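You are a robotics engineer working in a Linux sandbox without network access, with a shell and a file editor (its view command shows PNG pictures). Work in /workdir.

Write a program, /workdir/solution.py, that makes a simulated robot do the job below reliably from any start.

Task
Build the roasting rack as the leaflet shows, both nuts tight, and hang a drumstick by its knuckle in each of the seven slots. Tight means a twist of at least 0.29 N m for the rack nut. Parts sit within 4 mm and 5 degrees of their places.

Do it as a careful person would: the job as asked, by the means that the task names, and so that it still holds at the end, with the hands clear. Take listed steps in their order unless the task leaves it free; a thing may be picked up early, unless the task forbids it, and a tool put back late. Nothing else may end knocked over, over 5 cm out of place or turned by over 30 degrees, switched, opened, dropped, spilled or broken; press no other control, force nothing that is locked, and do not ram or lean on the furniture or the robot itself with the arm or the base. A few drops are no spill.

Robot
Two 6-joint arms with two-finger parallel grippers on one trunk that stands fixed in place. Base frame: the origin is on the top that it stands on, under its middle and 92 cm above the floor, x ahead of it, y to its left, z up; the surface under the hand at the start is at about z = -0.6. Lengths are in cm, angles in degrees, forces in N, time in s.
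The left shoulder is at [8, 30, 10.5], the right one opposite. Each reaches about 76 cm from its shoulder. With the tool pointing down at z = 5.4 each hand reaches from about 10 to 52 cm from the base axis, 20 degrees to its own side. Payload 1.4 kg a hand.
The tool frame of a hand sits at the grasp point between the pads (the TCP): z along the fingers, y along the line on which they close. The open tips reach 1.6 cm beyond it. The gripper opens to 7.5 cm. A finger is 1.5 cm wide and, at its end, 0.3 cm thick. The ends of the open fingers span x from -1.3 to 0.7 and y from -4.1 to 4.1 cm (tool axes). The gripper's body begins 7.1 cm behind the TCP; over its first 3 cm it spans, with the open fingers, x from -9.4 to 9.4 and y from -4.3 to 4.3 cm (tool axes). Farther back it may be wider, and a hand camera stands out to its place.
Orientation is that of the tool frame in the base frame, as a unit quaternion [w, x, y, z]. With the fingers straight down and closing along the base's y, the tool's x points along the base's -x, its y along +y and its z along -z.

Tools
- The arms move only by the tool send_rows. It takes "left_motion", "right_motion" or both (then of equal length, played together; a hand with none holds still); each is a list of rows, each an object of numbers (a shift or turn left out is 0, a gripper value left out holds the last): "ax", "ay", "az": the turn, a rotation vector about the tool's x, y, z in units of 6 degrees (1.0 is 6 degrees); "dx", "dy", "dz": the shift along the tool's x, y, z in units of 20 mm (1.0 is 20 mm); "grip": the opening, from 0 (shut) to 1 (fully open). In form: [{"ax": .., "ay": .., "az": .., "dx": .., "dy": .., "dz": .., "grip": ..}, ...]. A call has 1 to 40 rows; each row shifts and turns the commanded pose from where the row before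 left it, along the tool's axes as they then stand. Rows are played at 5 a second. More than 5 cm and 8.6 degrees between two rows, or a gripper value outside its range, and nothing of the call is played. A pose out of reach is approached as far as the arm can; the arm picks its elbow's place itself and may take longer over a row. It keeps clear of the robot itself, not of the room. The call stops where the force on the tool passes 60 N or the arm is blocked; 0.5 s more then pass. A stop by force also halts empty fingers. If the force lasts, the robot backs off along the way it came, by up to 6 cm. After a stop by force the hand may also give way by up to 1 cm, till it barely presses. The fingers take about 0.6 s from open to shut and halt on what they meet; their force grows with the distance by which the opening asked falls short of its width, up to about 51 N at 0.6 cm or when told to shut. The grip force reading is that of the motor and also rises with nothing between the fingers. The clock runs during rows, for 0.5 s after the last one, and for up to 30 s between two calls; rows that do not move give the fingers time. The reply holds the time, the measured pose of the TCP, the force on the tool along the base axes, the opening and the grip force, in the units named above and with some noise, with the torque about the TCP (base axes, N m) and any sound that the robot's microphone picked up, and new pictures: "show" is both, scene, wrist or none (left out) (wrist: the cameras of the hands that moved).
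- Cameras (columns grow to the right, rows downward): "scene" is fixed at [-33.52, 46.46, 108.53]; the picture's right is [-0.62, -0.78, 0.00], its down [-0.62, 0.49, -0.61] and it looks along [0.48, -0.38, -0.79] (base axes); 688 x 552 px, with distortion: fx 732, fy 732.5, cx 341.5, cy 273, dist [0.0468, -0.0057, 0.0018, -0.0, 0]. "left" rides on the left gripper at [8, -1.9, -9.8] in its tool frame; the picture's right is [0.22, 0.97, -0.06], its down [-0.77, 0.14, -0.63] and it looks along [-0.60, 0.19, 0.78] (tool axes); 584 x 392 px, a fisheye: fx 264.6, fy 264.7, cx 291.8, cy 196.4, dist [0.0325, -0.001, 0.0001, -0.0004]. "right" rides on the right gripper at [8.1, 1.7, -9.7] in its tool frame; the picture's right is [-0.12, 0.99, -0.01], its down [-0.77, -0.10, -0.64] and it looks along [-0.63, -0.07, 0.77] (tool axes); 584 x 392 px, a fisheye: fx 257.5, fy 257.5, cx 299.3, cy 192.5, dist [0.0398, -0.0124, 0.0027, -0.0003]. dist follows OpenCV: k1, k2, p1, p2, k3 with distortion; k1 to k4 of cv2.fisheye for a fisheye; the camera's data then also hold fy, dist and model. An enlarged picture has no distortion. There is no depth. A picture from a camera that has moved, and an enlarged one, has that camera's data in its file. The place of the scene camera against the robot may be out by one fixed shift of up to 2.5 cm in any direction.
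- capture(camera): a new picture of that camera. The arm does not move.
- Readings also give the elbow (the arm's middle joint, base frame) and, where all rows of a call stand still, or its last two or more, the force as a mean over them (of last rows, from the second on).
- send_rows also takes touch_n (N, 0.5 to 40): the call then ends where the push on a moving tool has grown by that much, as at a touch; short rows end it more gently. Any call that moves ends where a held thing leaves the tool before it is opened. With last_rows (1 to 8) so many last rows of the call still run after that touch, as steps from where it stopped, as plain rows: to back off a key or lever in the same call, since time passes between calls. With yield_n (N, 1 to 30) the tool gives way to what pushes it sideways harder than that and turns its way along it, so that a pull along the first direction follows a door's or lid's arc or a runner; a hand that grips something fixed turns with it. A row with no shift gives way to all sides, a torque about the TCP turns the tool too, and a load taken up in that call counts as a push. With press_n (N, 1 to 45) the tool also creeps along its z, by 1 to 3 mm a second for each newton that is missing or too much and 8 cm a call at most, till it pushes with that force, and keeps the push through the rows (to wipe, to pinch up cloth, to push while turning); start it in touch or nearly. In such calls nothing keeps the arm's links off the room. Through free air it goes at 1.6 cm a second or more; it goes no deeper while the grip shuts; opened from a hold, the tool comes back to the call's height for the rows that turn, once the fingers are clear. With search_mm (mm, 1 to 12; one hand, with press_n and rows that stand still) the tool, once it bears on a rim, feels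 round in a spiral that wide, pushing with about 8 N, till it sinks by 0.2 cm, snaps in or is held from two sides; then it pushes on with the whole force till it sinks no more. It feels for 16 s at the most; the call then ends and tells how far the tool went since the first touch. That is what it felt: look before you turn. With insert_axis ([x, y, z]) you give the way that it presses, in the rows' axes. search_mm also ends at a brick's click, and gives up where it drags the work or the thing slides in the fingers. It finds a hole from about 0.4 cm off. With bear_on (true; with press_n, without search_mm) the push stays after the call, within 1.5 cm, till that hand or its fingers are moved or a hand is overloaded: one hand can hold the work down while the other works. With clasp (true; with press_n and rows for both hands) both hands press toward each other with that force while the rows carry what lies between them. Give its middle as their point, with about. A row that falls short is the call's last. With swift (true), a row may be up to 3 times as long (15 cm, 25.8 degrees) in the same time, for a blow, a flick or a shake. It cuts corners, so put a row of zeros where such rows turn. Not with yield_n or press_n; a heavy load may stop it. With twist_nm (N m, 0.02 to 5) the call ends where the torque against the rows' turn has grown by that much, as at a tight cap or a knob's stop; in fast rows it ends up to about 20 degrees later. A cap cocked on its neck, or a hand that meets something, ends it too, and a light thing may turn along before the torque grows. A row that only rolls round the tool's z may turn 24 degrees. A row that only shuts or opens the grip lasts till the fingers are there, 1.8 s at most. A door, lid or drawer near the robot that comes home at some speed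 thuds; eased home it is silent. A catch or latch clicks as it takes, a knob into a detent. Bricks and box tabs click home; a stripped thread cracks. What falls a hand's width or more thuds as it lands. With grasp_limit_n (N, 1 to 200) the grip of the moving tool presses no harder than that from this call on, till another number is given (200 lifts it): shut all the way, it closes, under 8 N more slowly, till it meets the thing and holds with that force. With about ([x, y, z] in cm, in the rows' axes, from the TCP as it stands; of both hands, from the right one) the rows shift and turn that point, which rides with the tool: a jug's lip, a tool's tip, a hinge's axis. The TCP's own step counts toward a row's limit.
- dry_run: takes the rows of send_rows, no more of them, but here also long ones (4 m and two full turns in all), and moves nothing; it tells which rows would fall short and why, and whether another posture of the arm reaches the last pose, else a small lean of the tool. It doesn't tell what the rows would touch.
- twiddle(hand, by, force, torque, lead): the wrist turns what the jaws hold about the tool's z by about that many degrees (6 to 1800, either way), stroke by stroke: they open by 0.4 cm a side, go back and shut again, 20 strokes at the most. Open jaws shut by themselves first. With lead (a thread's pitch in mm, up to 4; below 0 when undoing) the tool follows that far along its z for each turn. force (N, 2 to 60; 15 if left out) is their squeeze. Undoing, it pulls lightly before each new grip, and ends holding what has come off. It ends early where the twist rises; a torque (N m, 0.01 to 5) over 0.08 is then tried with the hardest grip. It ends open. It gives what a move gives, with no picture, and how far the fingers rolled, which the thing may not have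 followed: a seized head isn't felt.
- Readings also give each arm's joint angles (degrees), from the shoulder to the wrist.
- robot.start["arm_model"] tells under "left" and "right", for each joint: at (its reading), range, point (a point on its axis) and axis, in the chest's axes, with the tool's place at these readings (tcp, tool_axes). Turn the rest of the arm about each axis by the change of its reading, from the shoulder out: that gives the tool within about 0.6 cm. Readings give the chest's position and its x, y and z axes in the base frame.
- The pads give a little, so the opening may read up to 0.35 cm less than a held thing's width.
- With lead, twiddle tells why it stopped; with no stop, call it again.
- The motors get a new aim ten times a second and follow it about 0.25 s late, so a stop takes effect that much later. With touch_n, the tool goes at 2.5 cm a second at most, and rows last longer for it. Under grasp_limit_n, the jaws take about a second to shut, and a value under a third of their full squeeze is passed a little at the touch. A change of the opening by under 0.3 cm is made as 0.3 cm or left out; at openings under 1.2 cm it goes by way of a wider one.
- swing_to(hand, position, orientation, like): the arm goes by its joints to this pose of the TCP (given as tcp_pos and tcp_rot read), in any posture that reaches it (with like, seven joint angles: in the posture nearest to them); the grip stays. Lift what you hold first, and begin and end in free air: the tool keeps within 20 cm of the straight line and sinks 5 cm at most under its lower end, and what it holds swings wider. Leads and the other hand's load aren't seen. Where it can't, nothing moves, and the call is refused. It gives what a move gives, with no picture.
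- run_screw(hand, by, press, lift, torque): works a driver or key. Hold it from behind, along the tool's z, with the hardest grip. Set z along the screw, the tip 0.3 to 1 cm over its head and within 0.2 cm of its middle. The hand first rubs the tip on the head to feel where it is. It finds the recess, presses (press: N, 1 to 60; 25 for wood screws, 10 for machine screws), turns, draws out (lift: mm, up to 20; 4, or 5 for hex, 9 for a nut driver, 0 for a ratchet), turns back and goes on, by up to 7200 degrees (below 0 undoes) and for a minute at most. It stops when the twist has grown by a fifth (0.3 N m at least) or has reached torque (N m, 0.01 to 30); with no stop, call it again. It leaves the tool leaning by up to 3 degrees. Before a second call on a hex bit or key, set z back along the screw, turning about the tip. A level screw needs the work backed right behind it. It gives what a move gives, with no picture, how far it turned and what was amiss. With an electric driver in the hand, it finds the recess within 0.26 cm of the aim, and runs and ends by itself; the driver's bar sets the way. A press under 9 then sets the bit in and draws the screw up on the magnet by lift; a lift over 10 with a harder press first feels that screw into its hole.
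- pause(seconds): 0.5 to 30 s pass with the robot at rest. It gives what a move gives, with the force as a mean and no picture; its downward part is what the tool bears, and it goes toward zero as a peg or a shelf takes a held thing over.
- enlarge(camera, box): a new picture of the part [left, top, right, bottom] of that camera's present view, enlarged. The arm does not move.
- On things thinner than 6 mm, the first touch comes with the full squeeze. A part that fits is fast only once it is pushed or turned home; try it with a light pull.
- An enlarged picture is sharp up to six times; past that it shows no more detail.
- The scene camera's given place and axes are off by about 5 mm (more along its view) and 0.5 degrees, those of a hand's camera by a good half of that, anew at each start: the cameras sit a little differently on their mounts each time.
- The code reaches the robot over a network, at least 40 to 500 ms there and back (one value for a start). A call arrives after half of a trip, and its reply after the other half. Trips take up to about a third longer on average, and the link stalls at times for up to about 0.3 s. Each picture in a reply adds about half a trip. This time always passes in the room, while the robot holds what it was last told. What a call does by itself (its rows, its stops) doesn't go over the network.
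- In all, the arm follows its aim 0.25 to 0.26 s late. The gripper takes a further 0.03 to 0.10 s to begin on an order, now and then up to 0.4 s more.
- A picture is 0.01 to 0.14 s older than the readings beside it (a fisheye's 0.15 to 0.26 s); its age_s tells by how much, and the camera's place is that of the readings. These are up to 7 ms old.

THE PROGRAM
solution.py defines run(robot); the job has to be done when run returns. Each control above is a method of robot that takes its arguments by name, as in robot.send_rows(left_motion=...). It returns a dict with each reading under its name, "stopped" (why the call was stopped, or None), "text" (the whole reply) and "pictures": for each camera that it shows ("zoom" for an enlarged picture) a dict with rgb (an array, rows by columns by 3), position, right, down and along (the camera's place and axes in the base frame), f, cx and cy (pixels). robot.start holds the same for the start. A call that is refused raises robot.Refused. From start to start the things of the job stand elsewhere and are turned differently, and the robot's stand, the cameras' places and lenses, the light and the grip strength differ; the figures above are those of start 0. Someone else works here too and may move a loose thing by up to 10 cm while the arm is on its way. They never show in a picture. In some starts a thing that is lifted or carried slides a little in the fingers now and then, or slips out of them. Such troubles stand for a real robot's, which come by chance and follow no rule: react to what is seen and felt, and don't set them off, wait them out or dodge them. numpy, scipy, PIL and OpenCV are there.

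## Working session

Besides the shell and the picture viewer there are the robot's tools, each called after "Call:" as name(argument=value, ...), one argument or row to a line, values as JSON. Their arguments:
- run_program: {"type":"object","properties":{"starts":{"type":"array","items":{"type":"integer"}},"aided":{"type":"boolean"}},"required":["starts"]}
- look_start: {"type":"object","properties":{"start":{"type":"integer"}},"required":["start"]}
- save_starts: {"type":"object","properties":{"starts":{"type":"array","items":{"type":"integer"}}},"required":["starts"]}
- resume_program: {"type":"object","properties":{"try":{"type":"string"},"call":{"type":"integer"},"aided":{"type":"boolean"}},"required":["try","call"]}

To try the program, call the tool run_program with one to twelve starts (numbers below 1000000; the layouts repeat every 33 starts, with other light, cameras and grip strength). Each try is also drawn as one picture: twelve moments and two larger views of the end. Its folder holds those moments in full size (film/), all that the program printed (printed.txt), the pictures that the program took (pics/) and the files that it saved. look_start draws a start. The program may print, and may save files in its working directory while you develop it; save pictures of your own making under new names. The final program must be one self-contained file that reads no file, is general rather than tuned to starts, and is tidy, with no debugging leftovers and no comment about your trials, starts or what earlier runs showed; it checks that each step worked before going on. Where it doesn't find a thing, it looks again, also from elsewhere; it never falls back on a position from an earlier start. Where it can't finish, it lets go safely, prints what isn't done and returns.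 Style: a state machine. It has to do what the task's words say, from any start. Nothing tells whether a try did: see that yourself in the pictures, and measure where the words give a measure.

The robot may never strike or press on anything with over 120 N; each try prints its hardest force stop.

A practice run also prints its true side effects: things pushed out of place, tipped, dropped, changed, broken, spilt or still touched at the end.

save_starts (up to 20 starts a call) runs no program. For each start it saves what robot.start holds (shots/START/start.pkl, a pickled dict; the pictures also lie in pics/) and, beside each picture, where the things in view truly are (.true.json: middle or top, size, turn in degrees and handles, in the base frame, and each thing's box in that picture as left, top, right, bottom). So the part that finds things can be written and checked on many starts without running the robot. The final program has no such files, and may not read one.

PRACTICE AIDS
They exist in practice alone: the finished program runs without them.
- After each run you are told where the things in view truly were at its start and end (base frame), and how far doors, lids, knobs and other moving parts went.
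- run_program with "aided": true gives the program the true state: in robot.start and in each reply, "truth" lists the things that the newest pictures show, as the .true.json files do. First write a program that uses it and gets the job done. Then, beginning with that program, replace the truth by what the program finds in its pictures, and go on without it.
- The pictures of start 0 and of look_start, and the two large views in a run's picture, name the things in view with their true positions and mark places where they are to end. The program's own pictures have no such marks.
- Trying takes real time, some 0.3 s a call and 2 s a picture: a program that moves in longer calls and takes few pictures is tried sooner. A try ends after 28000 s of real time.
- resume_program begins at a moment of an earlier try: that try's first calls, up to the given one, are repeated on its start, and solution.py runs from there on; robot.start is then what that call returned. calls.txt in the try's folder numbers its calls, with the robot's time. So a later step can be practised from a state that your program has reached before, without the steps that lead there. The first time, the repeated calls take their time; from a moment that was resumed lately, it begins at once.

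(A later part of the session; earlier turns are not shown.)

```bash
cd /workdir; cp -r src src_ctx12_backup; sed -n 1,470p src/job.py
```

```text
# ----------------------------------------------------------------- handling
SQUEEZE, EMPTY = {"post": 200, "rail": 200, "nut": 25, "knuckle": 2, "drumstick": 4}, 0.5
LOOSE_PINCH, CARRYING_PINCH = 2.8, 5.5
ENDS, RAIL_TOP, STUD_TOP = (SOCKET_X, -SOCKET_X), SOCKET_FLOOR + POST_SHOULDER + RAIL_THICKNESS, SOCKET_FLOOR + POST_LENGTH
# How far a part may be from where it is thought to be: as it lies, in the fingers, and in the rack.
LYING = {"post": (0.25, 0.25, 0.02, 0.1, 0.1, 8), "rail": (0.25, 0.25, 0.03, 0.1, 0.1, 1), "nut": (0.25, 0.25, 0.02, 0, 0, 0),
         "drumstick": (0.25, 0.25, 0.05, 0.5, 0.5, 3)}
HELD = {"post": (0.06, 0.04, 0.06, 0.3, 0.7, 0.3), "rail": (0.1, 0.05, 0.1, 0.5, 2, 0.5), "nut": (0.08, 0.05, 0.08, 0.5, 2, 0.5),
        "drumstick": (0.2, 0.05, 0.2, 3, 6, 0), "knuckle": (0.06, 0.03, 0.06, 0.5, 1, 0.5)}
BUILT = {"tray": (0.2, 0.2, 0.01, 0, 0, 0.7), "post": (0.15, 0.15, 0.1, 0.5, 0.5, 1), "rail": (0.25, 0.25, 0.02, 0.4, 0.4, 1),
         "nut": (0.15, 0.15, 0.06, 0, 0, 0), "drumstick": (0.2, 0.2, 0.03, 1, 1, 0)}


class Lost(Trouble):
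    def __init__(self, part):
        super().__init__(f"the {part.kind} is not where it was")
        self.part = part


class Hands:
    """Looking at, taking and setting down parts."""

    def __init__(self, robot):
        self.calibration = Calibration(robot.start)
        self.arms = [Arm(robot, hand, self.calibration) for hand in SIDE]
        self.arms[0].other, self.arms[1].other = self.arms[::-1]
        self.room = Room(self.arms)
        self.tray = self.rail = self.scale = None
        self.grippy, self.firm_pinch = False, 4.5

    def holder(self):
        return next((arm for arm in self.arms if arm.load), None)

    def park(self, arm):
        if norm(arm.rest - arm.aim) > 1:
            arm.sweep(self.room.route(arm, arm.rest))

    def travel(self, arm, q):
        self.park(arm.other)
        arm.sweep(self.room.route(arm, q))

    def go_to(self, arm, target):
        self.travel(arm, arm.nearest(target[None])[0])

    def inspect(self, points, side, reach, margin):
        """A wide and an enlarged picture of some points, from about that side, by the hand that can take them best."""
        target = np.reshape(points, (-1, 3)).mean(0)
        choices = [c for arm in self.arms for c in self.room.viewpoints(arm, target, side, reach)]
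        if not choices:
            return []
        _, arm, q = min(choices, key=lambda c: c[0])
        self.travel(arm, q)
        return [arm.glance(), arm.look(points, margin)]

    def move_rack(self, change):
        for part in self.room.parts:
            if part.seat is not None:
                part.T = change @ part.T

    def track(self, part, views, spread, centre=None, shape=None, guess=None):
        """Find a part anew near its place; with the tray or the fitted rail, the whole rack goes along."""
        guess = part.T if guess is None else guess
        frame = pose(p=corners_of(part.shape(), guess, self.scale).mean(0) if centre is None else centre)
        if part is self.rail:
            covers = [p.corners() for p in self.room.fitted("nut") + self.room.fitted("drumstick")]
            views = [view.without(covers) for view in views]
        fit = refit(OUTLINES[shape or part.shape()], views, guess, self.scale, frame, spread)
        taken = any(norm((other.T - fit.T)[:3, 3]) < 0.8 for other in self.room.all(part.kind) if other is not part)
        if taken or fit.support < max(0.6 - 0.05 * part.unseen, 0.45):
            part.unseen += 1
            raise Lost(part)
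        if part.seat == 0:
            level = [pose(turn(Z, heading(T[:3, 0])), T[:3, 3] * (1, 1, 0)) for T in (fit.T, part.T)]
            self.move_rack(level[0] @ inv(level[1]))
        part.T = fit.T

    def grips(self, arm):
        """Whether the fingers stand as far apart as what they should hold is wide."""
        return -0.35 < arm.opening - WIDTHS[arm.by] * self.scale < 0.3

    def check_hold(self, arm, views):
        """Find the hand's load anew in its pictures; a knuckle, which may show poorly, keeps its last place if need be."""
        tool, knuckle = arm.tool(), arm.by == "knuckle"
        fit = refit(OUTLINES[arm.by], [view.carried(tool) for view in views], tool @ (arm.hold if knuckle else arm.grasped),
                    self.scale, tool @ pose(p=0.7 * Z), HELD[arm.by], (5, 1, 5, 1, 5, 1))
        if not self.grips(arm) or fit.support <= 0.45 and not knuckle:
            raise Trouble(f"the {arm.by} is not in the fingers as it should be")
        if fit.support > 0.45:
            arm.hold = inv(tool) @ fit.T

    def check_swing(self, arm, views):
        """Find how a drumstick hangs from its knuckle; tells whether it shows well."""
        if not self.grips(arm):
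            raise Trouble("the knuckle is not in the fingers as it should be")
        tool, views = arm.tool(), self.past_rack(views)
        T = swung(views[0], tool @ pose(p=(-0.1, 0, 0.75)), self.scale)
        pivot = T @ pose(p=KNUCKLE_MIDDLE * self.scale * Z)
        for _ in range(2):
            fit = Fit(OUTLINES["drumstick"], views, T, self.scale, pivot, HELD["drumstick"])
            T = fit.T
        show(fit, fit.guess)
        arm.hold = inv(tool) @ (T if fit.support > 0.4 else dangle(tool, arm.grasped))
        return fit.support > 0.4

    def past_rack(self, views, but=None):
        """The views without what the fitted rail and the hanging drumsticks, but for a given one, hide below it."""
        covers = [corners_of(p.kind, p.T, self.scale * np.array([1.1, 1.1, 1])) for p in self.room.fitted("drumstick") if p is not but]
        return [view.without(covers + [p.corners() for p in self.room.fitted("rail")], self.rail.T[2, 3] - 0.1) for view in views]

    def past_load(self, arm, views):
        """The views without what the hand's load hides in them."""
        return [view.without([corners_of(arm.load.kind, view.tool @ arm.hold, self.scale)]) for view in views]

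    def close_in(self, plan):
        """Look at a part from close by, and bring the open fingers round it."""
        arm, part, spread = plan.arm, plan.part, LYING[plan.part.kind]
        expected = part.points()
        view = arm.look(part.corners(), 3)
        self.track(part, self.past_rack([view]) if part.seat is None else [view], np.maximum(spread, (0, 0, 2 * view.doubt, 0, 0, 0)))
        if norm(part.points() - expected).max() > 1.2:
            raise Trouble(f"the {part.kind} has moved")
        if part.kind == "rail":
            arm.slide(shifted(part.T @ plan.grasp, 1.7 * Z))
            self.track(part, [arm.glance()], spread)
            arm.creep(shifted(part.T @ plan.grasp, 1.7 * Z))
        elif norm(part.points() - expected).max() > 0.4:
            arm.slide(before(part, part.T @ plan.grasp))
        arm.slide(part.T @ plan.grasp, 0.7)

    def close_in_on_rail(self, plan):
        """Bring the open fingers round a hanging knuckle by stages, measuring it against the rail at each."""
        arm, part, rail = plan.arm, plan.part, self.rail
        for height in (1.7, 0.4):
            views, on_rail = [arm.glance(), arm.look(part.T[:3, 3], 4)], inv(rail.T) @ part.T
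            self.track(rail, views, np.maximum(BUILT["rail"], (0, 0, 0.1, 0, 0, 0)), part.T[:3, 3])
            part.T = rail.T @ pose(p=on_rail[:3, 3] * (1, 1, 0))
            self.track(part, views[1:], (0.08, 0.08, 0, 0, 0, 0))
            arm.slide(shifted(part.T @ plan.grasp, height * Z), 0.5)
            arm.creep(shifted(part.T @ plan.grasp, height * Z), within=0.12)

    def seize(self, plan, by):
        """Take hold of a part; the pads centre it and draw it square."""
        arm, part = plan.arm, plan.part
        P('fetch', by, part.T[:3, 3], arm.hand, float(plan.merit), 'z', (part.T @ plan.grasp)[:3, 2])
        arm.grip(SPANS[by] * self.scale)
        self.go_to(arm, before(part, part.T @ plan.grasp))
        (self.close_in_on_rail if part.shape() == "knuckle" else self.close_in)(plan)
        arm.creep(part.T @ plan.grasp)
        P('miss', (inv(part.T @ plan.grasp) @ arm.tool())[:3, 3], arm.force, 'sag', arm.sag)
        if part.kind == "drumstick":
            arm.pinch(WIDTHS[by] * self.scale, SQUEEZE[by] if part.seat is None else CARRYING_PINCH)
        else:
            arm.grip(0, SQUEEZE[by] if part.seat is None else 10)
        P('open', arm.opening - WIDTHS[by] * self.scale, arm.grip_force)
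        off, arm.by = inv(arm.tool()) @ part.T @ plan.grasp, by
        arm.hold = arm.grasped = pose(turn(turn_of(off) * Y), off[:3, 3] * (1, 0, 1)) @ inv(plan.grasp)
        if not self.grips(arm):
            raise Trouble(f"the fingers have missed the {by}")

    def fetch(self, plan, by):
        """Take a part and lift it; a drumstick is first raised in a light pinch, in which its knuckle can turn."""
        self.seize(plan, by)
        arm, plan.arm.load = plan.arm, plan.part
        plan.part.homes.append(plan.part.T)
        rises = raising(self.room, plan.part, by)
        arm.lift = shifted(arm.tool(), np.vstack([rises, rises[-1] + np.outer(np.arange(1, 8), 0.6 * Z)]))
        if len(rises) > 1:
            arm.follow(arm.lift[1:-7], give=60)
        if by == "knuckle":
            arm.grip(0, LOOSE_PINCH if self.grippy else self.firm_pinch)
        arm.follow(arm.lift[-7:], give=60)

    def let_go(self, arm, part, place):
        """Take the push off, open the fingers and draw back from a part, which should then rest at this place."""
        part.T = place
        arm.send([arm.q])
        arm.grip((HANGING_SPAN if arm.by == "knuckle" else SPANS[arm.by]) * self.scale, 5 if part.kind == "drumstick" else 200)
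        arm.load = None
        arm.slide(before(part, arm.tool()), 0.7, give=40)

    def put_back(self, arm):
        self.go_to(arm, arm.lift[-1])
        arm.follow(arm.lift[::-1], give=60)
        self.let_go(arm, arm.load, arm.load.homes[-1])

    def lose(self, part):
        if part in self.room.parts:
            self.room.parts.remove(part)
            self.room.missing.append(part)
            part.seat, part.turns, part.twists = 0 if part is self.tray else None, 0, []

    def enter(self, arm, meeting, measure, lookouts, points, press, depth):
        """Press these points of the load on a rim, at the measured place and then round it, till they sink in so deep.

        meeting() is the load's pose on the rim, and the lookouts are poses in its frame; measure(views) finds the rim anew."""
        def aim(height, aside=0):
            return shifted(meeting(), height * Z + aside) @ inv(arm.hold)

        def misses():
            return apply(arm.tool() @ arm.hold, points) - apply(meeting(), points)

        def sight():
            return [arm.glance(), arm.look([apply(T, points) for T in (meeting(), arm.tool() @ arm.hold)], 3)]

        def line_up():
            """Hover over the rim; tells whether the load stays clear of it, which it may not if it has slid in the fingers."""
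            views = []
            for lookout in lookouts:
                self.go_to(arm, meeting() @ lookout @ inv(arm.hold))
                views += sight()
            self.check_hold(arm, views)
            measure(self.past_load(arm, views))
            arm.slide(aim(0.6), 0.4)
            for _ in range(3):
                arm.creep(aim(0.4), apply(arm.hold, points), 0.06)
                measure(self.past_load(arm, sight()))
                P('above', misses().ravel(), 'sag', arm.sag)
                if misses()[:, 2].min() > 0.62:
                    return False
                if norm(misses()[:, :2]).max() < 0.1:
                    break
            if norm(misses()[:, :2]).max() > 0.45:
                raise Trouble(f"the {arm.load.kind} does not get over its place")
            return True

        def sinks(aside, radii):
            arm.bear(aim(-0.2, aside), press - 0.2)
            for radius in radii:
                if radius:
                    arm.circle(aim(-0.2, aside), radius, press - 0.2)
                P('circled' if radius else 'below', misses().ravel(), arm.force)
                if misses()[:, 2].mean() < -0.8 * depth:
                    arm.follow([aim(-press, aside)] * 2)
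                    P('pushed', misses().ravel(), arm.force)
                if misses()[:, 2].max() < -depth:
                    return True
            return False

        def pecks(spot):
            arm.slide(aim(0.6, spot), 0.3)
            arm.creep(aim(0.4, spot), apply(arm.hold, points), 0.07, 3)
            P('peck', spot, misses().ravel())
            return sinks(spot, (0, 0.3))

        for reach in (0.25, 0.4, 0.17, 0.3):
            spots = ring(reach, 6, 0)[[0, 3, 1, 4, 2, 5]] @ turn(Z, self.room.random.uniform(0, 360))
            if not line_up():
                arm.grasped, arm.sag = arm.hold, np.zeros(6)
            elif sinks(0, (0, 0.25, 0.4, 0.6)) or any(map(pecks, spots)):
                return
            arm.grasped = shifted(arm.grasped, -max(misses()[:, 2].min() - 0.1, 0) * arm.tool()[2, :3])
            arm.slide(aim(2), 0.5, give=40)
            arm.hold = arm.grasped
        raise Trouble(f"the {arm.load.kind} does not go in")


# ------------------------------------------------------------------ the job
# Angles of the right arm from which its camera looks over the counter; the left arm mirrors them.
SURVEY = np.array([(3, -8, 82, 84, 0, 0), (22, -12, 84, 86, -25, 60), (8, -5, 79, 86, 20, -100), (20, -12, 88, 76, 0, 20),
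                   (30, 0, 74, 86, -25, 110), (38, 5, 69, 86, 25, -50), (48, 15, 59, 76, -10, 30), (55, -5, 83, 82, -30, -20),
                   (50, 12, 62, 86, 10, -112), (65, 12, 64, 86, -25, 85)], float)
COUNTS = {"rail": 1, "drumstick": 7, "post": 2, "nut": 2}
SINKING_PER_TURN, FREE_TURNS = 0.085, 4.5
MOST_TROUBLES, MOST_SEARCHES = 30, 6


class Job(Hands):
    """The state machine: each state is a method that returns the name of the next one."""

    def __init__(self, robot):
        super().__init__(robot)
        self.mirages, self.troubles = [], []
        self.part, self.searches, self.refusal = None, 0, robot.Refused
        self.straight = self.checked = False

    def run(self):
        state = "rise"
        while state:
            P('STATE', state); self.state = state; checkpoint(state, self)
            try:
                state = getattr(self, state)()
            except (Trouble, self.refusal) as trouble:
                print(f"{state}: {trouble}")
                P('TROUBLE', state, trouble)
                self.troubles.append(trouble)
                state = "recover" if len(self.troubles) < MOST_TROUBLES else "finish"

    # Finding the parts
    def rise(self):
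        """Lift the hands to where their cameras can look over the counter."""
        shares = np.arange(1, 11) / 10
        self.arms[0].grip(1.1)
        for arm in self.arms:
            T = arm.tool()
            pitches = turn(unit(np.cross(T[:3, 3] - foot(arm.hand), Z)), 35 * shares)
            arm.send(arm.nearest(pose(pitches @ T[:3, :3], T[:3, 3] + np.outer(shares, Z) * (25 - T[2, 3]))))
            arm.grip(1.1)
            arm.sweep([self.outlooks(arm)[0]])
        return "survey"

    @staticmethod
    def outlooks(arm):
        return SURVEY * np.where([1, 0, 0, 0, 1, 1], -SIDE[arm.hand], 1)

    def scan(self):
        views = []
        for arm in self.arms[::-1]:
            for q in self.outlooks(arm) + self.room.random.normal(0, 3 * min(self.searches, 2), SURVEY.shape) * (1, 0, 0, 0, 0, 0):
                arm.sweep([q])
                views.append(arm.picture(*WIDE))
            arm.sweep([self.outlooks(arm)[0]])
        return views

    def survey(self):
        """Calibrate the arms on the counter, and find the parts and the tall things around them."""
        views = self.calibration.learn(self.scan())
        tray = max(find_tray(views), key=lambda f: f.merit, default=None)
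        if tray is None or tray.support < 0.7:
            self.searches += 1
            return "survey" if self.searches < 3 else "finish"
        self.scale, self.tray = tray.scale, Part("tray", tray.T, tray.scale)
        self.tray.seat = 0
        self.room.parts.append(self.tray)
        self.room.missing = [Part(kind, self.tray.at(0, 14, 0), self.scale) for kind, count in COUNTS.items() for _ in range(count)]
        self.rail = self.room.missing[0]
        self.adopt(views, "rail")
        self.adopt(views, "drumstick")
        self.room.chart(views)
        self.room.fence()
        self.room.choose_rests()
        views += self.look_round(self.tray.at(0, 14, 6)[:3, 3])
        self.adopt(views, "post")
        self.adopt(views, "nut")
        for part in self.room.missing:
            part.T = [part, *self.room.all(part.kind)][-1].T
        return "choose"

    def look_round(self, centre, reach=32, margin=17):
        sides = turn(Z, self.room.random.uniform(0, 120) + np.arange(3) * 120) @ (0.6, 0, 1)
        return [view for side in sides for view in self.inspect(centre, side, reach, margin)]

    def adopt(self, views, kind, near=None):
        """Give the missing parts of a kind the best free places at which the views show one; strayed ones are sought near a point."""
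        def credit(fit):
            place = fit.T[:3, 3]
            doubt = 0.1 * sum(norm(place - mirage) < 1.5 for mirage in self.mirages)
            if kind in ("post", "nut"):
                doubt += 0.006 * max(min(norm(place[:2] - part.T[:2, 3]) for part in wanted) - 15, 0)
            if near is not None:
                doubt += norm((place - near)[:2]) > 25 or self.room.to_surroundings(place[None], 0)[0] < 0.3
            return fit.merit - doubt

        wanted = [p for p in self.room.missing if p.kind == kind]
        if kind == "tray":
            fits = [f for f in find_tray(views) if abs(f.scale / self.scale - 1) < 0.015 and norm((f.T - self.tray.T)[:3, 3]) < 12]
        else:
            fallen = near is not None and (kind != "drumstick" or self.searches > 2 or any(p.homes for p in wanted))
            fits = find(views, kind, self.scale, COUNTS[kind] + 5, fallen)
        for fit in sorted(fits, key=credit, reverse=True): P('cand', kind, fit.T[:3, 3], fit.T[:3, 2], float(fit.merit), fit.support, float(credit(fit)))
        for fit in sorted([f for f in fits if f.support > 0.55 and credit(f) > 0.25], key=credit, reverse=True):
            if wanted and (kind == "tray" or self.room.overlap(wanted[0], fit.T, [self.tray] * (fit.support > 0.8)) < 0.45):
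                part = wanted.pop(0)
                if kind == "tray":
                    self.move_rack(fit.T @ inv(part.T))
                part.T = fit.T
                if kind in ("post", "nut") and part.upright():
                    part.T[2, 3] = self.floor_under(part.T[:3, 3])
                self.room.missing.remove(part)
                self.room.parts.append(part)
                P('adopt', kind, fit.T[:3, 3], fit.T[:3, 2], float(fit.merit), fit.support)
        self.room.fence()

    def in_tray(self, point):
        return (abs(apply(inv(self.tray.T), point)[:2]) < TRAY_HALF * self.scale).all()

    def floor_under(self, point):
        """The height of what a thing stands on: the tray, the parts' board or the counter."""
        return self.scale * (TRAY_FLOOR if self.in_tray(point) else BOARD * (point[2] > 0.25))

    def search(self):
        """Look for a missing part: where it was last, then at ever other places round the tray."""
        part, self.searches = self.room.missing[0], self.searches + 1
        if self.searches > MOST_SEARCHES:
            return "finish"
        places = [self.tray.at(*spot, 0) for spot in ((22, 6), (-22, 6), (0, 14), (0, -8))]
        places = [part.T, *sorted(places, key=lambda T: norm((T - part.T)[:2, 3])), part.T]
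        centre = places[self.searches - 1][:3, 3] * (1, 1, 0) + 3 * Z
        views = self.look_round(centre)
        if part.kind != "drumstick" or not self.find_hanging(part, views):
            self.adopt(self.past_rack(views), part.kind, centre)
        if part not in self.room.missing:
            self.searches = 0
        return "choose"

    def find_hanging(self, part, views):
        """Tell whether a missing drumstick has come to hang in a free slot."""
        for part.seat in self.free_seats("drumstick", SLOTS) if self.straight else []:
            fit = confirm(views, "knuckle", self.place_of(part), self.scale, (0.3, 0.3, 0.1, 1, 1, 0))
            P('hanging?', part.seat, fit.support)
            if fit.support > 0.68:
                part.T = fit.T
                self.room.missing.remove(part)
                self.room.parts.append(part)
                return True
        part.seat = None
        return False

    def choose(self):
        """The leaflet's next step."""
        if self.room.missing:
            return "search"
        if self.room.loose("post"):
            return "stand_post"
        if self.room.loose("rail"):
            return "lay_rail"
        if not all(nut.tight() for nut in self.room.all("nut")):
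            return "fit_nut"
        if not self.straight:
            return "straighten_rack"
        if len(self.room.fitted("drumstick")) in (FRONT_SLOTS, len(SLOTS)):
            if not self.checked:
                return "check"
            if self.askew():
                return "reseat_drumstick"
        return "hang_drumstick" if self.room.loose("drumstick") else "finish"

    def candidates(self, kind):
        """The arms and the parts among which to choose: just the one that is held, if there is one."""
        if self.holder() and self.holder().load.kind != kind:
            self.put_back(self.holder())
        return ([self.holder()], [self.holder().load]) if self.holder() else (self.arms, self.room.loose(kind))

    def free_seats(self, kind, seats):
        return [seat for seat in seats if seat not in [p.seat for p in self.room.all(kind)]]

    def take(self, plan, by):
        """Settle on a plan and get its part into the hand, unless it is in the rack."""
        self.part, self.checked = plan.part, False
        if plan.merit < HOPELESS:
            self.mirages.append(plan.part.T[:3, 3])
            raise Trouble(f"no hand can move the {plan.part.kind}")
        if not plan.arm.load and plan.part.seat is None:
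            self.fetch(plan, by)
        return plan.arm, plan.part, plan.goal

    def ease(self, plan, replan, enough):
        """Where a plan's merit is not enough, carry its part to where replan() does better; tells whether it did."""
        part, start, onward = plan.part, plan.part.T, []
        if plan.merit > enough or self.holder() or part.seat is not None or part.shifts > 3:
            return False
        stops = stopovers(self.room, part, self.tray)
        for part.T in stops:
            onward.append(replan().merit)
        part.T, better = start, np.greater(onward, plan.merit + 0.25)
        if not better.any():
            return False
        worth = (np.interp(onward, (-13, -8, -1, enough + 0.6), (-3.5, -1.5, -1, enough + 0.6)) - 0.03 * norm((stops - self.tray.T)[:, :2, 3]))[better]
        carry = best(plan_carry(self.room, arm, part, stops[better], 4, worth - worth.max()) for arm in self.arms)
        P('ease', part.kind, float(plan.merit), float(max(onward)), float(carry.merit), carry.goal[:3, 3], carry.goal[:3, 2])
        if carry.merit < max(plan.merit, HOPELESS):
            return False
        arm, _, stop = self.take(carry, part.kind)
        part.shifts += 1
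        self.go_to(arm, shifted(stop, 4 * Z) @ inv(arm.hold))
        self.check_hold(arm, [arm.glance()])
        arm.slide(shifted(stop, -0.3 * Z) @ inv(arm.hold), 0.5)
        self.let_go(arm, part, stop)
        return True
```

```bash
cd /workdir; sed -n 470,907p src/job.py
```

```text
        return True

    # Building the rack
    def stand_post(self):
        tray, depth, (arms, posts) = self.tray, SOCKET_TOP - SOCKET_FLOOR, self.candidates("post")

        def plan_for(post, x):
            goals = tray.at(x, 0, SOCKET_FLOOR) @ pose(turn(Z, range(0, 360, 90)))
            return best(plan_carry(self.room, arm, post, goals, 5) for arm in arms)

        plan = best(share_out([[plan_for(post, x) for x in self.free_seats("post", ENDS)] for post in posts]))
        seat = inv(tray.T) @ plan.goal
        end = math.copysign(SOCKET_X, seat[0, 3])
        if self.ease(plan, lambda: plan_for(plan.part, end), -0.3):
            return "choose"
        arm, post, _ = self.take(plan, "post")

        def over_floor(height):
            return shifted(tray.T @ seat, height * self.scale * Z)

        def short():
            return (arm.tool() @ arm.hold - over_floor(0))[2, 3]

        self.enter(arm, lambda: over_floor(depth), lambda views: self.track(tray, views, BUILT["tray"], over_floor(depth)[:3, 3]),
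                   pose(p=np.outer((4.5, 2.5), Z)), [(0, 0, 0)], 1.1, 0.63)
        arm.slide(over_floor(-1.1) @ inv(arm.hold), 0.4)
        if short() > 0.3:
            arm.circle(over_floor(short() - 0.2) @ inv(arm.hold), 0.3, 1.1)
            arm.slide(over_floor(-1.1) @ inv(arm.hold), 0.4)
        P('home', (inv(over_floor(0)) @ arm.tool() @ arm.hold)[:3, 3], arm.force)
        left = short()
        if left > depth / 2:
            raise Trouble("the post does not go home")
        post.seat = end
        self.let_go(arm, post, over_floor(0))
        self.track(post, [arm.look(post.points())], BUILT["post"], post.T[:3, 3])
        return "check" if left > 0.35 else "choose"

    def lay_rail(self):
        """Lay the rail on the studs with its four slots to the front, if need be by way of a rest across the tray."""
        tray, holes, (arms, _) = self.tray, np.outer(ENDS, X * self.scale), self.candidates("rail")

        def plan_anew():
            return best(plan_carry(self.room, arm, self.rail, tray.at(0, 0, RAIL_TOP)[None], 3.5) for arm in arms)

        plan = plan_anew()
        if self.ease(plan, plan_anew, 0.1):
            return "choose"
        arm, rail, _ = self.take(plan, "rail")
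        self.enter(arm, lambda: tray.at(0, 0, STUD_TOP + RAIL_THICKNESS), lambda views: self.track(tray, views, BUILT["tray"], shape="frame"),
                   [pose(p=2 * Z)], holes, 0.9, 0.5)
        arm.slide(tray.at(0, 0, RAIL_TOP - 0.5) @ inv(arm.hold), 0.3)
        P('home', (apply(arm.tool() @ arm.hold, holes) - apply(tray.at(0, 0, RAIL_TOP), holes)).ravel(), arm.force)
        self.let_go(arm, rail, tray.at(0, 0, RAIL_TOP))
        self.track(rail, [arm.look(rail.points())], (0.2, 0.2, 0.1, 1, 1, 1))
        P('rail', (inv(tray.T) @ rail.T)[:3, 3] / self.scale, turn_of(inv(tray.T) @ rail.T))
        if norm(apply(rail.T, holes) - apply(tray.at(0, 0, RAIL_TOP), holes)).max() > 0.7:
            raise Trouble("the rail is not on both studs")
        rail.seat, rail.T = 0, tray.at(0, 0, RAIL_TOP)
        return "choose"

    def fit_nut(self):
        """Set a nut on its stud, or go on with one that is not tight yet, and turn it till it resists."""
        begun = [nut for nut in self.room.fitted("nut") if not nut.tight()]
        arms, loose = self.candidates("nut")
        end = begun[0].seat if begun else self.free_seats("nut", ENDS)[0]
        ways = {arm: [turning(self.room, arm, self.rail, end, lean) for lean in range(5, 36, 5)] for arm in arms}

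        def plan_for(nuts):
            return best(plan_nut(self.room, arm, nut, ways[arm]) for arm in arms for nut in nuts)

        plan = plan_for(begun[:1] or loose)
        if self.ease(plan, lambda: plan_for([plan.part]), 0):
            return "choose"
        arm, nut, (_, grasp, high, low, brace) = self.take(plan, "nut")
        P('stroke', high, low, grasp[0, 2], None if brace is None else brace[:3, 2:].T.ravel())
        helper, (high, low) = arm.other, heading(self.rail.T[:3, 0]) + (high, low)
        if arm.load:
            self.start_nut(arm, next(p for p in self.room.all("post") if p.seat == end), high, low)
        else:
            arm.by = "nut"
            arm.grip(SPANS["nut"] * self.scale)
            self.go_to(arm, before(nut, self.round_nut(nut, low) @ grasp))
            self.track(nut, [arm.glance(), arm.look(nut.points(), 3)], BUILT["nut"])
            arm.slide(self.round_nut(nut, low) @ grasp, 0.7)
        braced = brace is not None and nut.failures < 3 and self.brace(helper, self.rail.T @ brace)
        self.screw(arm, nut, grasp, high, low, (1.0 if braced else 2.6) + 0.5 * min(len(nut.twists), 2))
        arm.grip(SPANS["nut"] * self.scale)
        if braced:
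            helper.slide(shifted(helper.tool(), 3 * Z), 0.7, give=40)
            self.park(helper)
        arm.slide(before(nut, arm.tool()), give=40)
        if len(nut.twists) > 9 and not nut.tight():
            raise Trouble("the nut does not get tight")
        return "check"

    def start_nut(self, arm, post, high, low):
        """Measure the stud from two sides, set the nut on it and give it a first turn."""
        nut = arm.load
        arm.hold = arm.grasped = arm.grasped @ pose(turn(Z, heading(inv(arm.grasped)[:3, 1]) - 90))

        def on_stud(yaw, height=0.0):
            return pose(turn(Z, yaw), post.at(0, 0, POST_LENGTH)[:3, 3] + height * Z)

        def measure(views):
            if (arm.tool() @ arm.hold - on_stud(0))[2, 3] > 1.2:
                self.track(self.rail, views, BUILT["rail"], on_stud(0)[:3, 3])
                post.T = self.rail.at(post.seat, 0, SOCKET_FLOOR - RAIL_TOP)
                self.track(post, views[1::2], (0.12, 0.12, 0.05, 0, 0, 0), shape="stud")
                self.track(post, views[-1:], (0.1, 0.1, 0.01, 0, 0, 0), shape="stud")

        self.enter(arm, lambda: on_stud(high), measure, pose(turn(Z, (max(low - high, -90), 0)), 1.9 * Z), [(0, 0, 0)], 0.8, 0.28)
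        arm.follow(on_stud(np.linspace(high, low, 20), -0.9) @ inv(arm.hold))
        nut.seat, nut.T, nut.turns, arm.load = post.seat, on_stud(0, -0.65), (high - low) / 360, None

    def brace(self, helper, spot):
        """Bear on the rack with a hand's fingertips, so that it can't turn with a nut; tells whether there was a way."""
        helper.grip(BRACING_SPAN)
        try:
            way = self.room.route(helper, helper.nearest(shifted(spot, 3 * Z)[None])[0])
        except Trouble:
            P('NO BRACE')
            return False
        helper.sweep(way)
        helper.glance()
        helper.slide(shifted(spot, 0.5 * Z), 0.7)
        helper.creep(shifted(spot, 0.4 * Z), within=0.15)
        helper.bear(spot, 1.5)
        P('braced', (helper.tool() - spot)[:3, 3], helper.force)
        return True

    def round_nut(self, nut, yaw, press=0.0):
        """Frames on a fitted nut's axis, a little above the rail."""
        return pose(turn(Z, yaw), (*nut.T[:2, 3], self.rail.at(nut.seat, 0, 0.4)[2, 3] - press))

    def screw(self, arm, nut, grasp, high, low, press):
        """Run a nut down stroke by stroke: lightly and fast at first, then with a firm grip, feeling the twist."""
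        yaws = np.linspace(high, low, 2 + int((high - low) / 15))
        for _ in range(int(12 * 360 / (high - low))):
            arm.grip(SPANS["nut"] * self.scale)
            arm.follow(self.round_nut(nut, yaws[-2::-1]) @ grasp, swift=True)
            nut.T[2, 3] = self.rail.at(nut.seat, 0, max(0.6 - SINKING_PER_TURN * nut.turns, 0))[2, 3]
            self.track(nut, [arm.glance(), arm.look(nut.points(), 3)], BUILT["nut"])
            arm.creep(self.round_nut(nut, high) @ grasp, within=0.12)
            firm = nut.turns > FREE_TURNS * self.scale
            arm.grip(0, 200 if firm else 12)
            if not self.grips(arm):
                raise Trouble("the fingers have missed the nut")
            nut.turns += (high - low) / 360
            if not firm:
                arm.follow(self.round_nut(nut, yaws[1:], 0.4) @ grasp, swift=True)
                arm.idle_twists.append(arm.torque[2])
                P('fast', arm.opening, arm.force, arm.torque)
            elif (twist := self.wrench(arm, nut, grasp, high, low, press)) > 0.2:
                return nut.twists.append(twist)
        raise Trouble("the nut does not get tight")

    def wrench(self, arm, nut, grasp, yaw, low, press):
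        """One firm stroke that bears down on the rack; it ends where the twist, which it gives, is enough or grows no more."""
        twists = [0.0, 0.0]
        arm.slide(self.round_nut(nut, yaw, press) @ grasp, 0.5)
        while yaw > low:
            yaw = max(yaw - np.interp(max(twists[-3:]), (0.05, 0.1, 0.3), (10 if nut.twists else 24, 10, 3)), low)
            arm.follow([self.round_nut(nut, yaw, press) @ grasp] * 2, swift=True)
            twists.append(arm.torque[2] - np.median(arm.idle_twists[-30:]))
            if max(twists) < 0.06:
                arm.idle_twists.append(arm.torque[2])
            steady = np.convolve(twists, (0.5, 0.5), "valid")
            slipping = twists[-1] < max(twists) - 0.1 or steady[-3:].max() < steady[:-3].max(initial=0) + 0.02
            if steady[-1] > TWIST_AIM or steady.max() > 0.2 and slipping:
                break
        P('wrench', float(nut.turns), np.array(twists[2:]), float(np.median(arm.idle_twists[-30:])), arm.opening, arm.force, arm.other.hand, arm.reply[arm.other.hand + '_wrist_force'])
        arm.send([arm.q])
        return steady.max()

    def straighten_rack(self):
        """Rock the rail back once, which levers the posts' feet to the front of their sockets.

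        The rack then can't lean under the front row, whose drumsticks would glide out of slots that slope."""
        rail, back = self.rail, self.tray.T[:3, 1]
        rail.shifts, upright = rail.shifts + 1, -self.rack_lean() * back
        plan = best(plan_carry(self.room, arm, rail, shifted(rail.T, upright + back)[None], 0) for arm in self.arms)
        self.straight = plan.merit < HOPELESS or rail.shifts > 3
        if self.straight:
            return "choose"
        arm, _, _ = self.take(plan, "rail")
        self.seize(plan, "rail")
        tool = arm.tool()
        for way in (0.9, 0.1):
            arm.slide(shifted(tool, upright + way * back), 0.15)
            P('rocked', (arm.tool() - tool)[:3, 3] @ self.tray.T[:3, :3], arm.force)
        self.let_go(arm, rail, rail.T)
        self.move_rack(pose(p=upright))
        self.straight = abs(self.rack_lean()) < 0.25
        return "choose"

    def rack_lean(self):
        """How far the rail stands behind the sockets, as seen from the front."""
        views = [view for x in (-9, 9) for view in self.inspect(self.tray.at(x, 0, 10)[:3, 3], Z - 0.7 * X, 24, 11)]
        self.track(self.rail, views, BUILT["rail"])
        fit = refit(OUTLINES["tray"], [view.without([self.rail.corners()]) for view in views], self.tray.T, self.scale,
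                    pose(p=self.tray.T[:3, 3]), BUILT["tray"])
        P('lean', (inv(fit.T) @ self.rail.T)[:2, 3], turn_of(inv(fit.T) @ self.rail.T), fit.support, fit.T[:2, 3])
        return np.clip((inv(fit.T) @ self.rail.T)[1, 3], -0.5, 0.5) if fit.support > 0.5 else -0.1

    # Hanging the drumsticks
    def hang_drumstick(self):
        """Share the loose drumsticks out among the free slots, and hang one in the first open row."""
        rail, slots, arm = self.rail, self.free_seats("drumstick", SLOTS), self.holder()
        row = [slot for slot in slots if slot[1] == slots[0][1]]
        ways = {(arm, slot): hanging_ways(self.room, arm, rail, slot) for arm in self.arms for slot in slots}
        if arm:
            slot = max(row, key=lambda slot: ways[arm, slot][2].max())
        else:
            table = [plan_drumstick(self.room, part, slots, ways) for part in self.room.loose("drumstick")]
            under_rack = [plan for plans in table for plan in plans if self.in_tray(plan.part.at(0, 0, -5)[:3, 3])]
            plan = best(plan for plan in under_rack or share_out(table, [1.1 if slot in row else 1 for slot in slots]) if plan.goal in row)
            if not plan.part.upright() and self.ease(plan, lambda: plan_drumstick(self.room, plan.part, [plan.goal], ways)[0], -0.1):
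                return "choose"
            arm, _, slot = self.take(plan, "knuckle")
        tool, views = self.bring_upright(arm, slot)
        self.track(rail, self.past_load(arm, views), BUILT["rail"], knuckle_spot(rail, slot, 0, 0))
        arm.slide(self.over_slot(arm, tool, slot, *HANGING_WAY[1]), 0.7)
        views = self.sight_knuckle(arm)
        self.check_hold(arm, views)
        self.track(rail, self.past_load(arm, views), BUILT["rail"], knuckle_spot(rail, slot, 0, 0))
        # Fingertips that brush the rail shake the hanging drumsticks out of their slots, so they stay above it.
        up = max(0.35 - lowest_tip(inv(rail.T) @ self.over_slot(arm, tool, slot, 0, 0), HANGING_SPAN), 0.3) / self.scale
        arm.creep(self.over_slot(arm, tool, slot, HANGING_WAY[1][0], up + 0.2))
        arm.slide(self.over_slot(arm, tool, slot, 0, up + 0.2), 0.4)
        self.set_down_knuckle(arm, tool, slot, up)
        return "choose"

    def bring_upright(self, arm, slot):
        """Bring the drumstick before its slot; gives the tool's turn at which it hangs straight, and pictures from there.

        Where it sticks at a slant that the hand can't make up for, the hand leans till the weight turns it between the pads."""
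        yaw, lean, merit = hanging_ways(self.room, arm, self.rail, slot)
        lag, reached = 0, None
        for _ in range(9):
            views = self.sight_knuckle(arm)
            clear = self.check_swing(arm, views)
            if clear and reached is None and apply(arm.hold, KNUCKLE_MIDDLE * self.scale * Z)[2] > TIP - 0.22:
                self.put_back(arm)
                raise Trouble("the knuckle has slid to the fingertips")
            straight = lean_of(arm.hold[:3, 2])
            lag, amiss = max(lag, abs(straight - lean_of(arm.tool()[2, :3]))), abs(lean - straight)
            self.grippy |= clear and lag > 3.3 * self.firm_pinch
            k = np.argmax(merit - amiss / 150 - 0.7 * (amiss > 3) + (0.25 if clear else -0.25) * (yaw == reached)
                          + self.room.whim(arm.load, len(merit)) / 3)
            tool = plumb(yaw[k], arm.hold[:3, 2])
            P('upright', float(straight), 'slant', float(straight - lean_of(arm.tool()[2, :3])), 'tilt', float(arm.hold[1, 2]), 'way', float(yaw[k]), lean[k], float(merit[k]), arm.grip_force, apply(arm.hold, KNUCKLE_MIDDLE * self.scale * Z))
            if amiss[k] > 3:
                self.lean_over(arm, lean[k] + math.copysign(lag, lean[k] - straight))
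                lag, reached = 0, None
            elif clear and yaw[k] == reached:
                return tool, views
            else:
                # With the camera on the rail's side, the meat shows only from higher up and farther out.
                hidden = np.clip(-slot[1] * tool[:3, 0] @ self.rail.T[:3, 1], 0, 1)
                arm.squeeze, reached = max(self.firm_pinch, CARRYING_PINCH), yaw[k]
                self.go_to(arm, self.over_slot(arm, tool, slot, *HANGING_WAY[0] + hidden * np.array([0.9, 3.1 + max(straight, 0) / 10])))
        raise Trouble("the drumstick does not hang straight")

    def lean_over(self, arm, lean):
        """Go to the nearest pose in free air in which the hand leans so far."""
        for spread in (0.3, 0.6, 1, 1, 1.5, 1.5):
            tool, aside = arm.tool(), self.room.random.normal(0, spread, (1000, 4))
            q, _ = self.room.roomy(arm, leaning(heading(tool[:3, 1]) - 90 + 120 * aside[:, 3], lean, tool[:3, 3] + 15 * aside[:, :3], TIP))
            if len(q):
                return self.travel(arm, q[effort(q, arm.aim).argmin()])
        raise Trouble("there is no room to lean the hand")

    def over_slot(self, arm, tool, slot, out, up):
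        """The pose, turned like this tool, that puts the held knuckle so far out of its slot and above the rail.
        It allows for the knuckle's slipping toward the camera's side as the fingers open."""
        spot = knuckle_spot(self.rail, slot, out - 0.08 * slot[1] * tool[:3, 0] @ self.rail.T[:3, 1], up)
        return shifted(tool, spot - apply(tool @ arm.hold, KNUCKLE_MIDDLE * self.scale * Z))

    @staticmethod
    def sight_knuckle(arm):
        return [arm.glance(), arm.look((arm.tool() @ arm.hold)[:3, 3] - Z, 4)]

    def set_down_knuckle(self, arm, tool, slot, up):
        """Let a knuckle drop into its slot; it skids outward the more, the higher and the more tilted the hand holds it."""
        part, out = arm.load, max(-0.14 * (up - 0.3) - 0.3 * abs(tool[2, 1]), -0.22)
        arm.creep(self.over_slot(arm, tool, slot, out, up), within=0.12, tries=3)
        self.check_hold(arm, self.sight_knuckle(arm))
        arm.creep(self.over_slot(arm, tool, slot, out, up), within=0.17, tries=2)
        P('held', arm.opening, float(up), 'tip', float(lowest_tip(inv(self.rail.T) @ arm.tool(), arm.opening)), apply(arm.hold, KNUCKLE_MIDDLE * self.scale * Z), 'at', apply(inv(self.rail.T), (arm.tool() @ arm.hold)[:3, 3]) / self.scale - (slot[0], 0, 0))
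        if norm((self.over_slot(arm, arm.tool(), slot, out, up) - arm.tool())[:3, 3] * (1, 1, 0.6)) > 0.5:
            arm.slide(self.over_slot(arm, tool, slot, *HANGING_WAY[0]), 0.5)
            raise Trouble("the drumstick does not go into its slot")
        part.seat = slot
        self.let_go(arm, part, self.place_of(part))
        self.track(part, [arm.look(part.T[:3, 3], 4)], BUILT["drumstick"])
        P('hung', slot, apply(inv(self.rail.T), part.T[:3, 3]) / self.scale - (slot[0], 0, 0))

    def place_of(self, drumstick):
        return self.rail.at(drumstick.seat[0], drumstick.seat[1] * HANGING_PLACE, 0)

    def misfit(self, drumstick):
        """The farthest that a hanging drumstick's knuckle or middle is off its place, or the one out of plumb with the other."""
        off, slant = (drumstick.T - self.place_of(drumstick))[:2, 3], DRUMSTICK_MIDDLE * self.scale * drumstick.T[:2, 2]
        return norm([off, off + slant, slant]).max()

    def askew(self):
        """The hanging drumsticks that are worth setting down anew; the more often one has been, the less reserve is asked."""
        return [p for p in self.room.fitted("drumstick") if self.misfit(p) > TOLERANCE - 0.09 + 0.003 * p.reseats ** 3]

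    def reseat_drumstick(self):
        """Lift a drumstick that hangs askew just off the rail, and set it down at its place."""
        part = self.askew()[0]
        part.T, part.reseats = pose(self.rail.T, part.T[:3, 3]), part.reseats + 1
        plan = best(plan_reseat(self.room, arm, self.rail, part) for arm in self.arms)
        arm, _, slot = self.take(plan, "knuckle")
        self.seize(plan, "knuckle")
        arm.grip(0, CARRYING_PINCH)
        tool = arm.tool()
        arm.follow([shifted(tool, 0.3 * Z)])
        arm.creep(self.over_slot(arm, tool, slot, 0, 0.25))
        P('reheld', arm.opening - WIDTHS['knuckle'] * self.scale, arm.grip_force, 'tip', float(lowest_tip(inv(self.rail.T) @ tool, arm.opening)), apply(arm.hold, KNUCKLE_MIDDLE * self.scale * Z), 'at', apply(inv(self.rail.T), (arm.tool() @ arm.hold)[:3, 3]) / self.scale - (slot[0], 0, 0))
        self.let_go(arm, part, self.place_of(part))
        return "check"

    # Checking, recovering and ending
    def check(self):
        """Look over the rack from several sides, and find each of its topmost parts anew."""
        topped = self.rail.seat is not None
        base, height = (self.rail, RAIL_TOP) if topped else (self.tray, RAIL_TOP / 2)
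        views = [view for x in (-9, 9) for side in (-0.6 * X, 0.2 * X)
                 for view in self.inspect(self.tray.at(x, 0, height)[:3, 3], Z + side, 22, 9)]
        if not self.find_rack(base, views):
            self.lose(self.tray if self.room.fitted("nut") else base)
            return "choose"
        for part in self.room.fitted("nut") + self.room.fitted("drumstick") if topped else self.room.fitted("post"):
            if not self.find_fitted(part, views):
                self.lose(part)
            P('seen', part.kind, part.seat, (inv(base.T) @ part.T)[:3, 3] / self.scale)
            if part.kind == "post" and part.T[2, 3] > SOCKET_FLOOR + 0.3:
                part.seat = None
            if part.kind == "nut" and part.seat and norm((part.T - base.at(part.seat, 0, 0))[:2, 3]) > 0.7:
                part.seat, part.turns, part.twists = None, 0, []
            if part.tight() and (inv(base.T) @ part.T)[2, 3] > 0.3:
                part.twists = []
                raise Trouble("a nut is stuck above the rail")
        self.checked = True
        return "choose"

    def find_rack(self, base, views):
        """Find the tray or the fitted rail at its place or, if the rack has slid, anywhere in the views."""
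        def guesses():
            yield base.T
            for T in level_matches(views, OUTLINES[base.kind], pose(p=base.T[2, 3] * Z), self.scale, 1):
                yield T @ pose(turn(Z, 180 * (T[:3, 0] @ base.T[:3, 0] < 0)))

        for guess in guesses():
            with contextlib.suppress(Lost):
                self.track(base, views, BUILT[base.kind], guess=guess)
                return True
        return False

    def find_fitted(self, part, views):
        """Find a part of the rack in these views or, where it seems gone, in closer ones from other sides."""
        for look in range(3):
            if look:
                views = self.look_round(part.corners().mean(0), 16, 5 if part.kind != "post" else 9)
            with contextlib.suppress(Lost):
                self.track(part, best_views(views, part.corners()), np.maximum(BUILT[part.kind], (0, 0, 0.2, 0, 0, 0)))
                if part.kind == "drumstick":
                    self.find_slant(part, views)
                return True
        return False

    def find_slant(self, part, views):
        """Find how a drumstick's meat hangs under its knuckle, if it shows."""
        plumb_line = pose(p=part.T[:3, 3])
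        fit = Fit(OUTLINES["drumstick"], self.past_rack(views, part), plumb_line, self.scale, plumb_line, (0.1, 0.1, 0.05, 4, 4, 0))
        part.T = fit.T if fit.support > 0.45 else plumb_line
        P('slant', part.seat, (inv(self.place_of(part)) @ part.T)[:2, 3], np.degrees(-part.T[:2, 2] @ self.rail.T[:2, :2]), fit.support, float(self.misfit(part)))

    def recover(self):
        """Note what is lost, open empty hands, draw up from what they are close to, and put back what will not go in."""
        if self.tray is None:
            return "survey" if len(self.troubles) < 3 else "finish"
        lost, barred = (getattr(self.troubles[-1], name, None) for name in ("part", "arm"))
        if barred:
            self.room.note_refusal(barred)
            with contextlib.suppress(Trouble):
                barred.back_out()
        if lost and lost.seat is None:
            self.mirages.append(lost.T[:3, 3])
            self.lose(lost)
        if self.part:
            self.part.failures += 1
        for arm in self.arms:
            if arm.load:
                arm.wait(4)
                if arm.opening < EMPTY:
                    if arm.by == "knuckle":
                        self.grippy, self.firm_pinch = False, min(self.firm_pinch + 1.2, 8)
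                    arm.load.T = arm.tool()
                    self.lose(arm.load)
                    arm.load = None
            if not arm.load and arm.span == 0:
                arm.grip(min(arm.opening + 1.6, FULL_OPENING))
            lacking = 2 - self.room.clearance(arm, arm.q[None])[0]
            if lacking > 0 and not arm.dangling:
                with contextlib.suppress(Trouble):
                    arm.slide(shifted(arm.tool(), max(lacking, 4) * Z), 0.7, give=60)
        arm = self.holder()
        if arm and (arm.load.failures % 3 == 2 and arm.by != "post" or arm.by == "drumstick" or not self.grips(arm)):
            self.put_back(arm)
        elif not arm and self.part and self.part.seat is None and self.part.failures % 3 == 2:
            self.lose(self.part)
        return "check" if any(part and part.seat is not None for part in (lost, self.part)) else "choose"

    def in_order(self, part):
        if part.seat is None:
            return False
        return part.tight() if part.kind == "nut" else part.kind != "drumstick" or self.misfit(part) <= TOLERANCE

    def finish(self):
        """Set down what is still held, take the hands clear and tell what isn't done."""
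        for arm in self.arms:
            with contextlib.suppress(Trouble):
                if arm.load:
                    self.put_back(arm)
                if self.tray:
                    self.park(arm)
        placed = collections.Counter(p.kind for p in self.room.parts if self.in_order(p))
        left = [f"{count - placed[kind]} of {count} {kind}(s)" for kind, count in COUNTS.items() if placed[kind] < count]
        left += ["the last check"] * (not left and (not self.checked or bool(self.room.missing)))
        print("Not done: " + ", ".join(left) if left else "Done: the rack is built and loaded.")


def run(robot):
    Job(robot).run()
```

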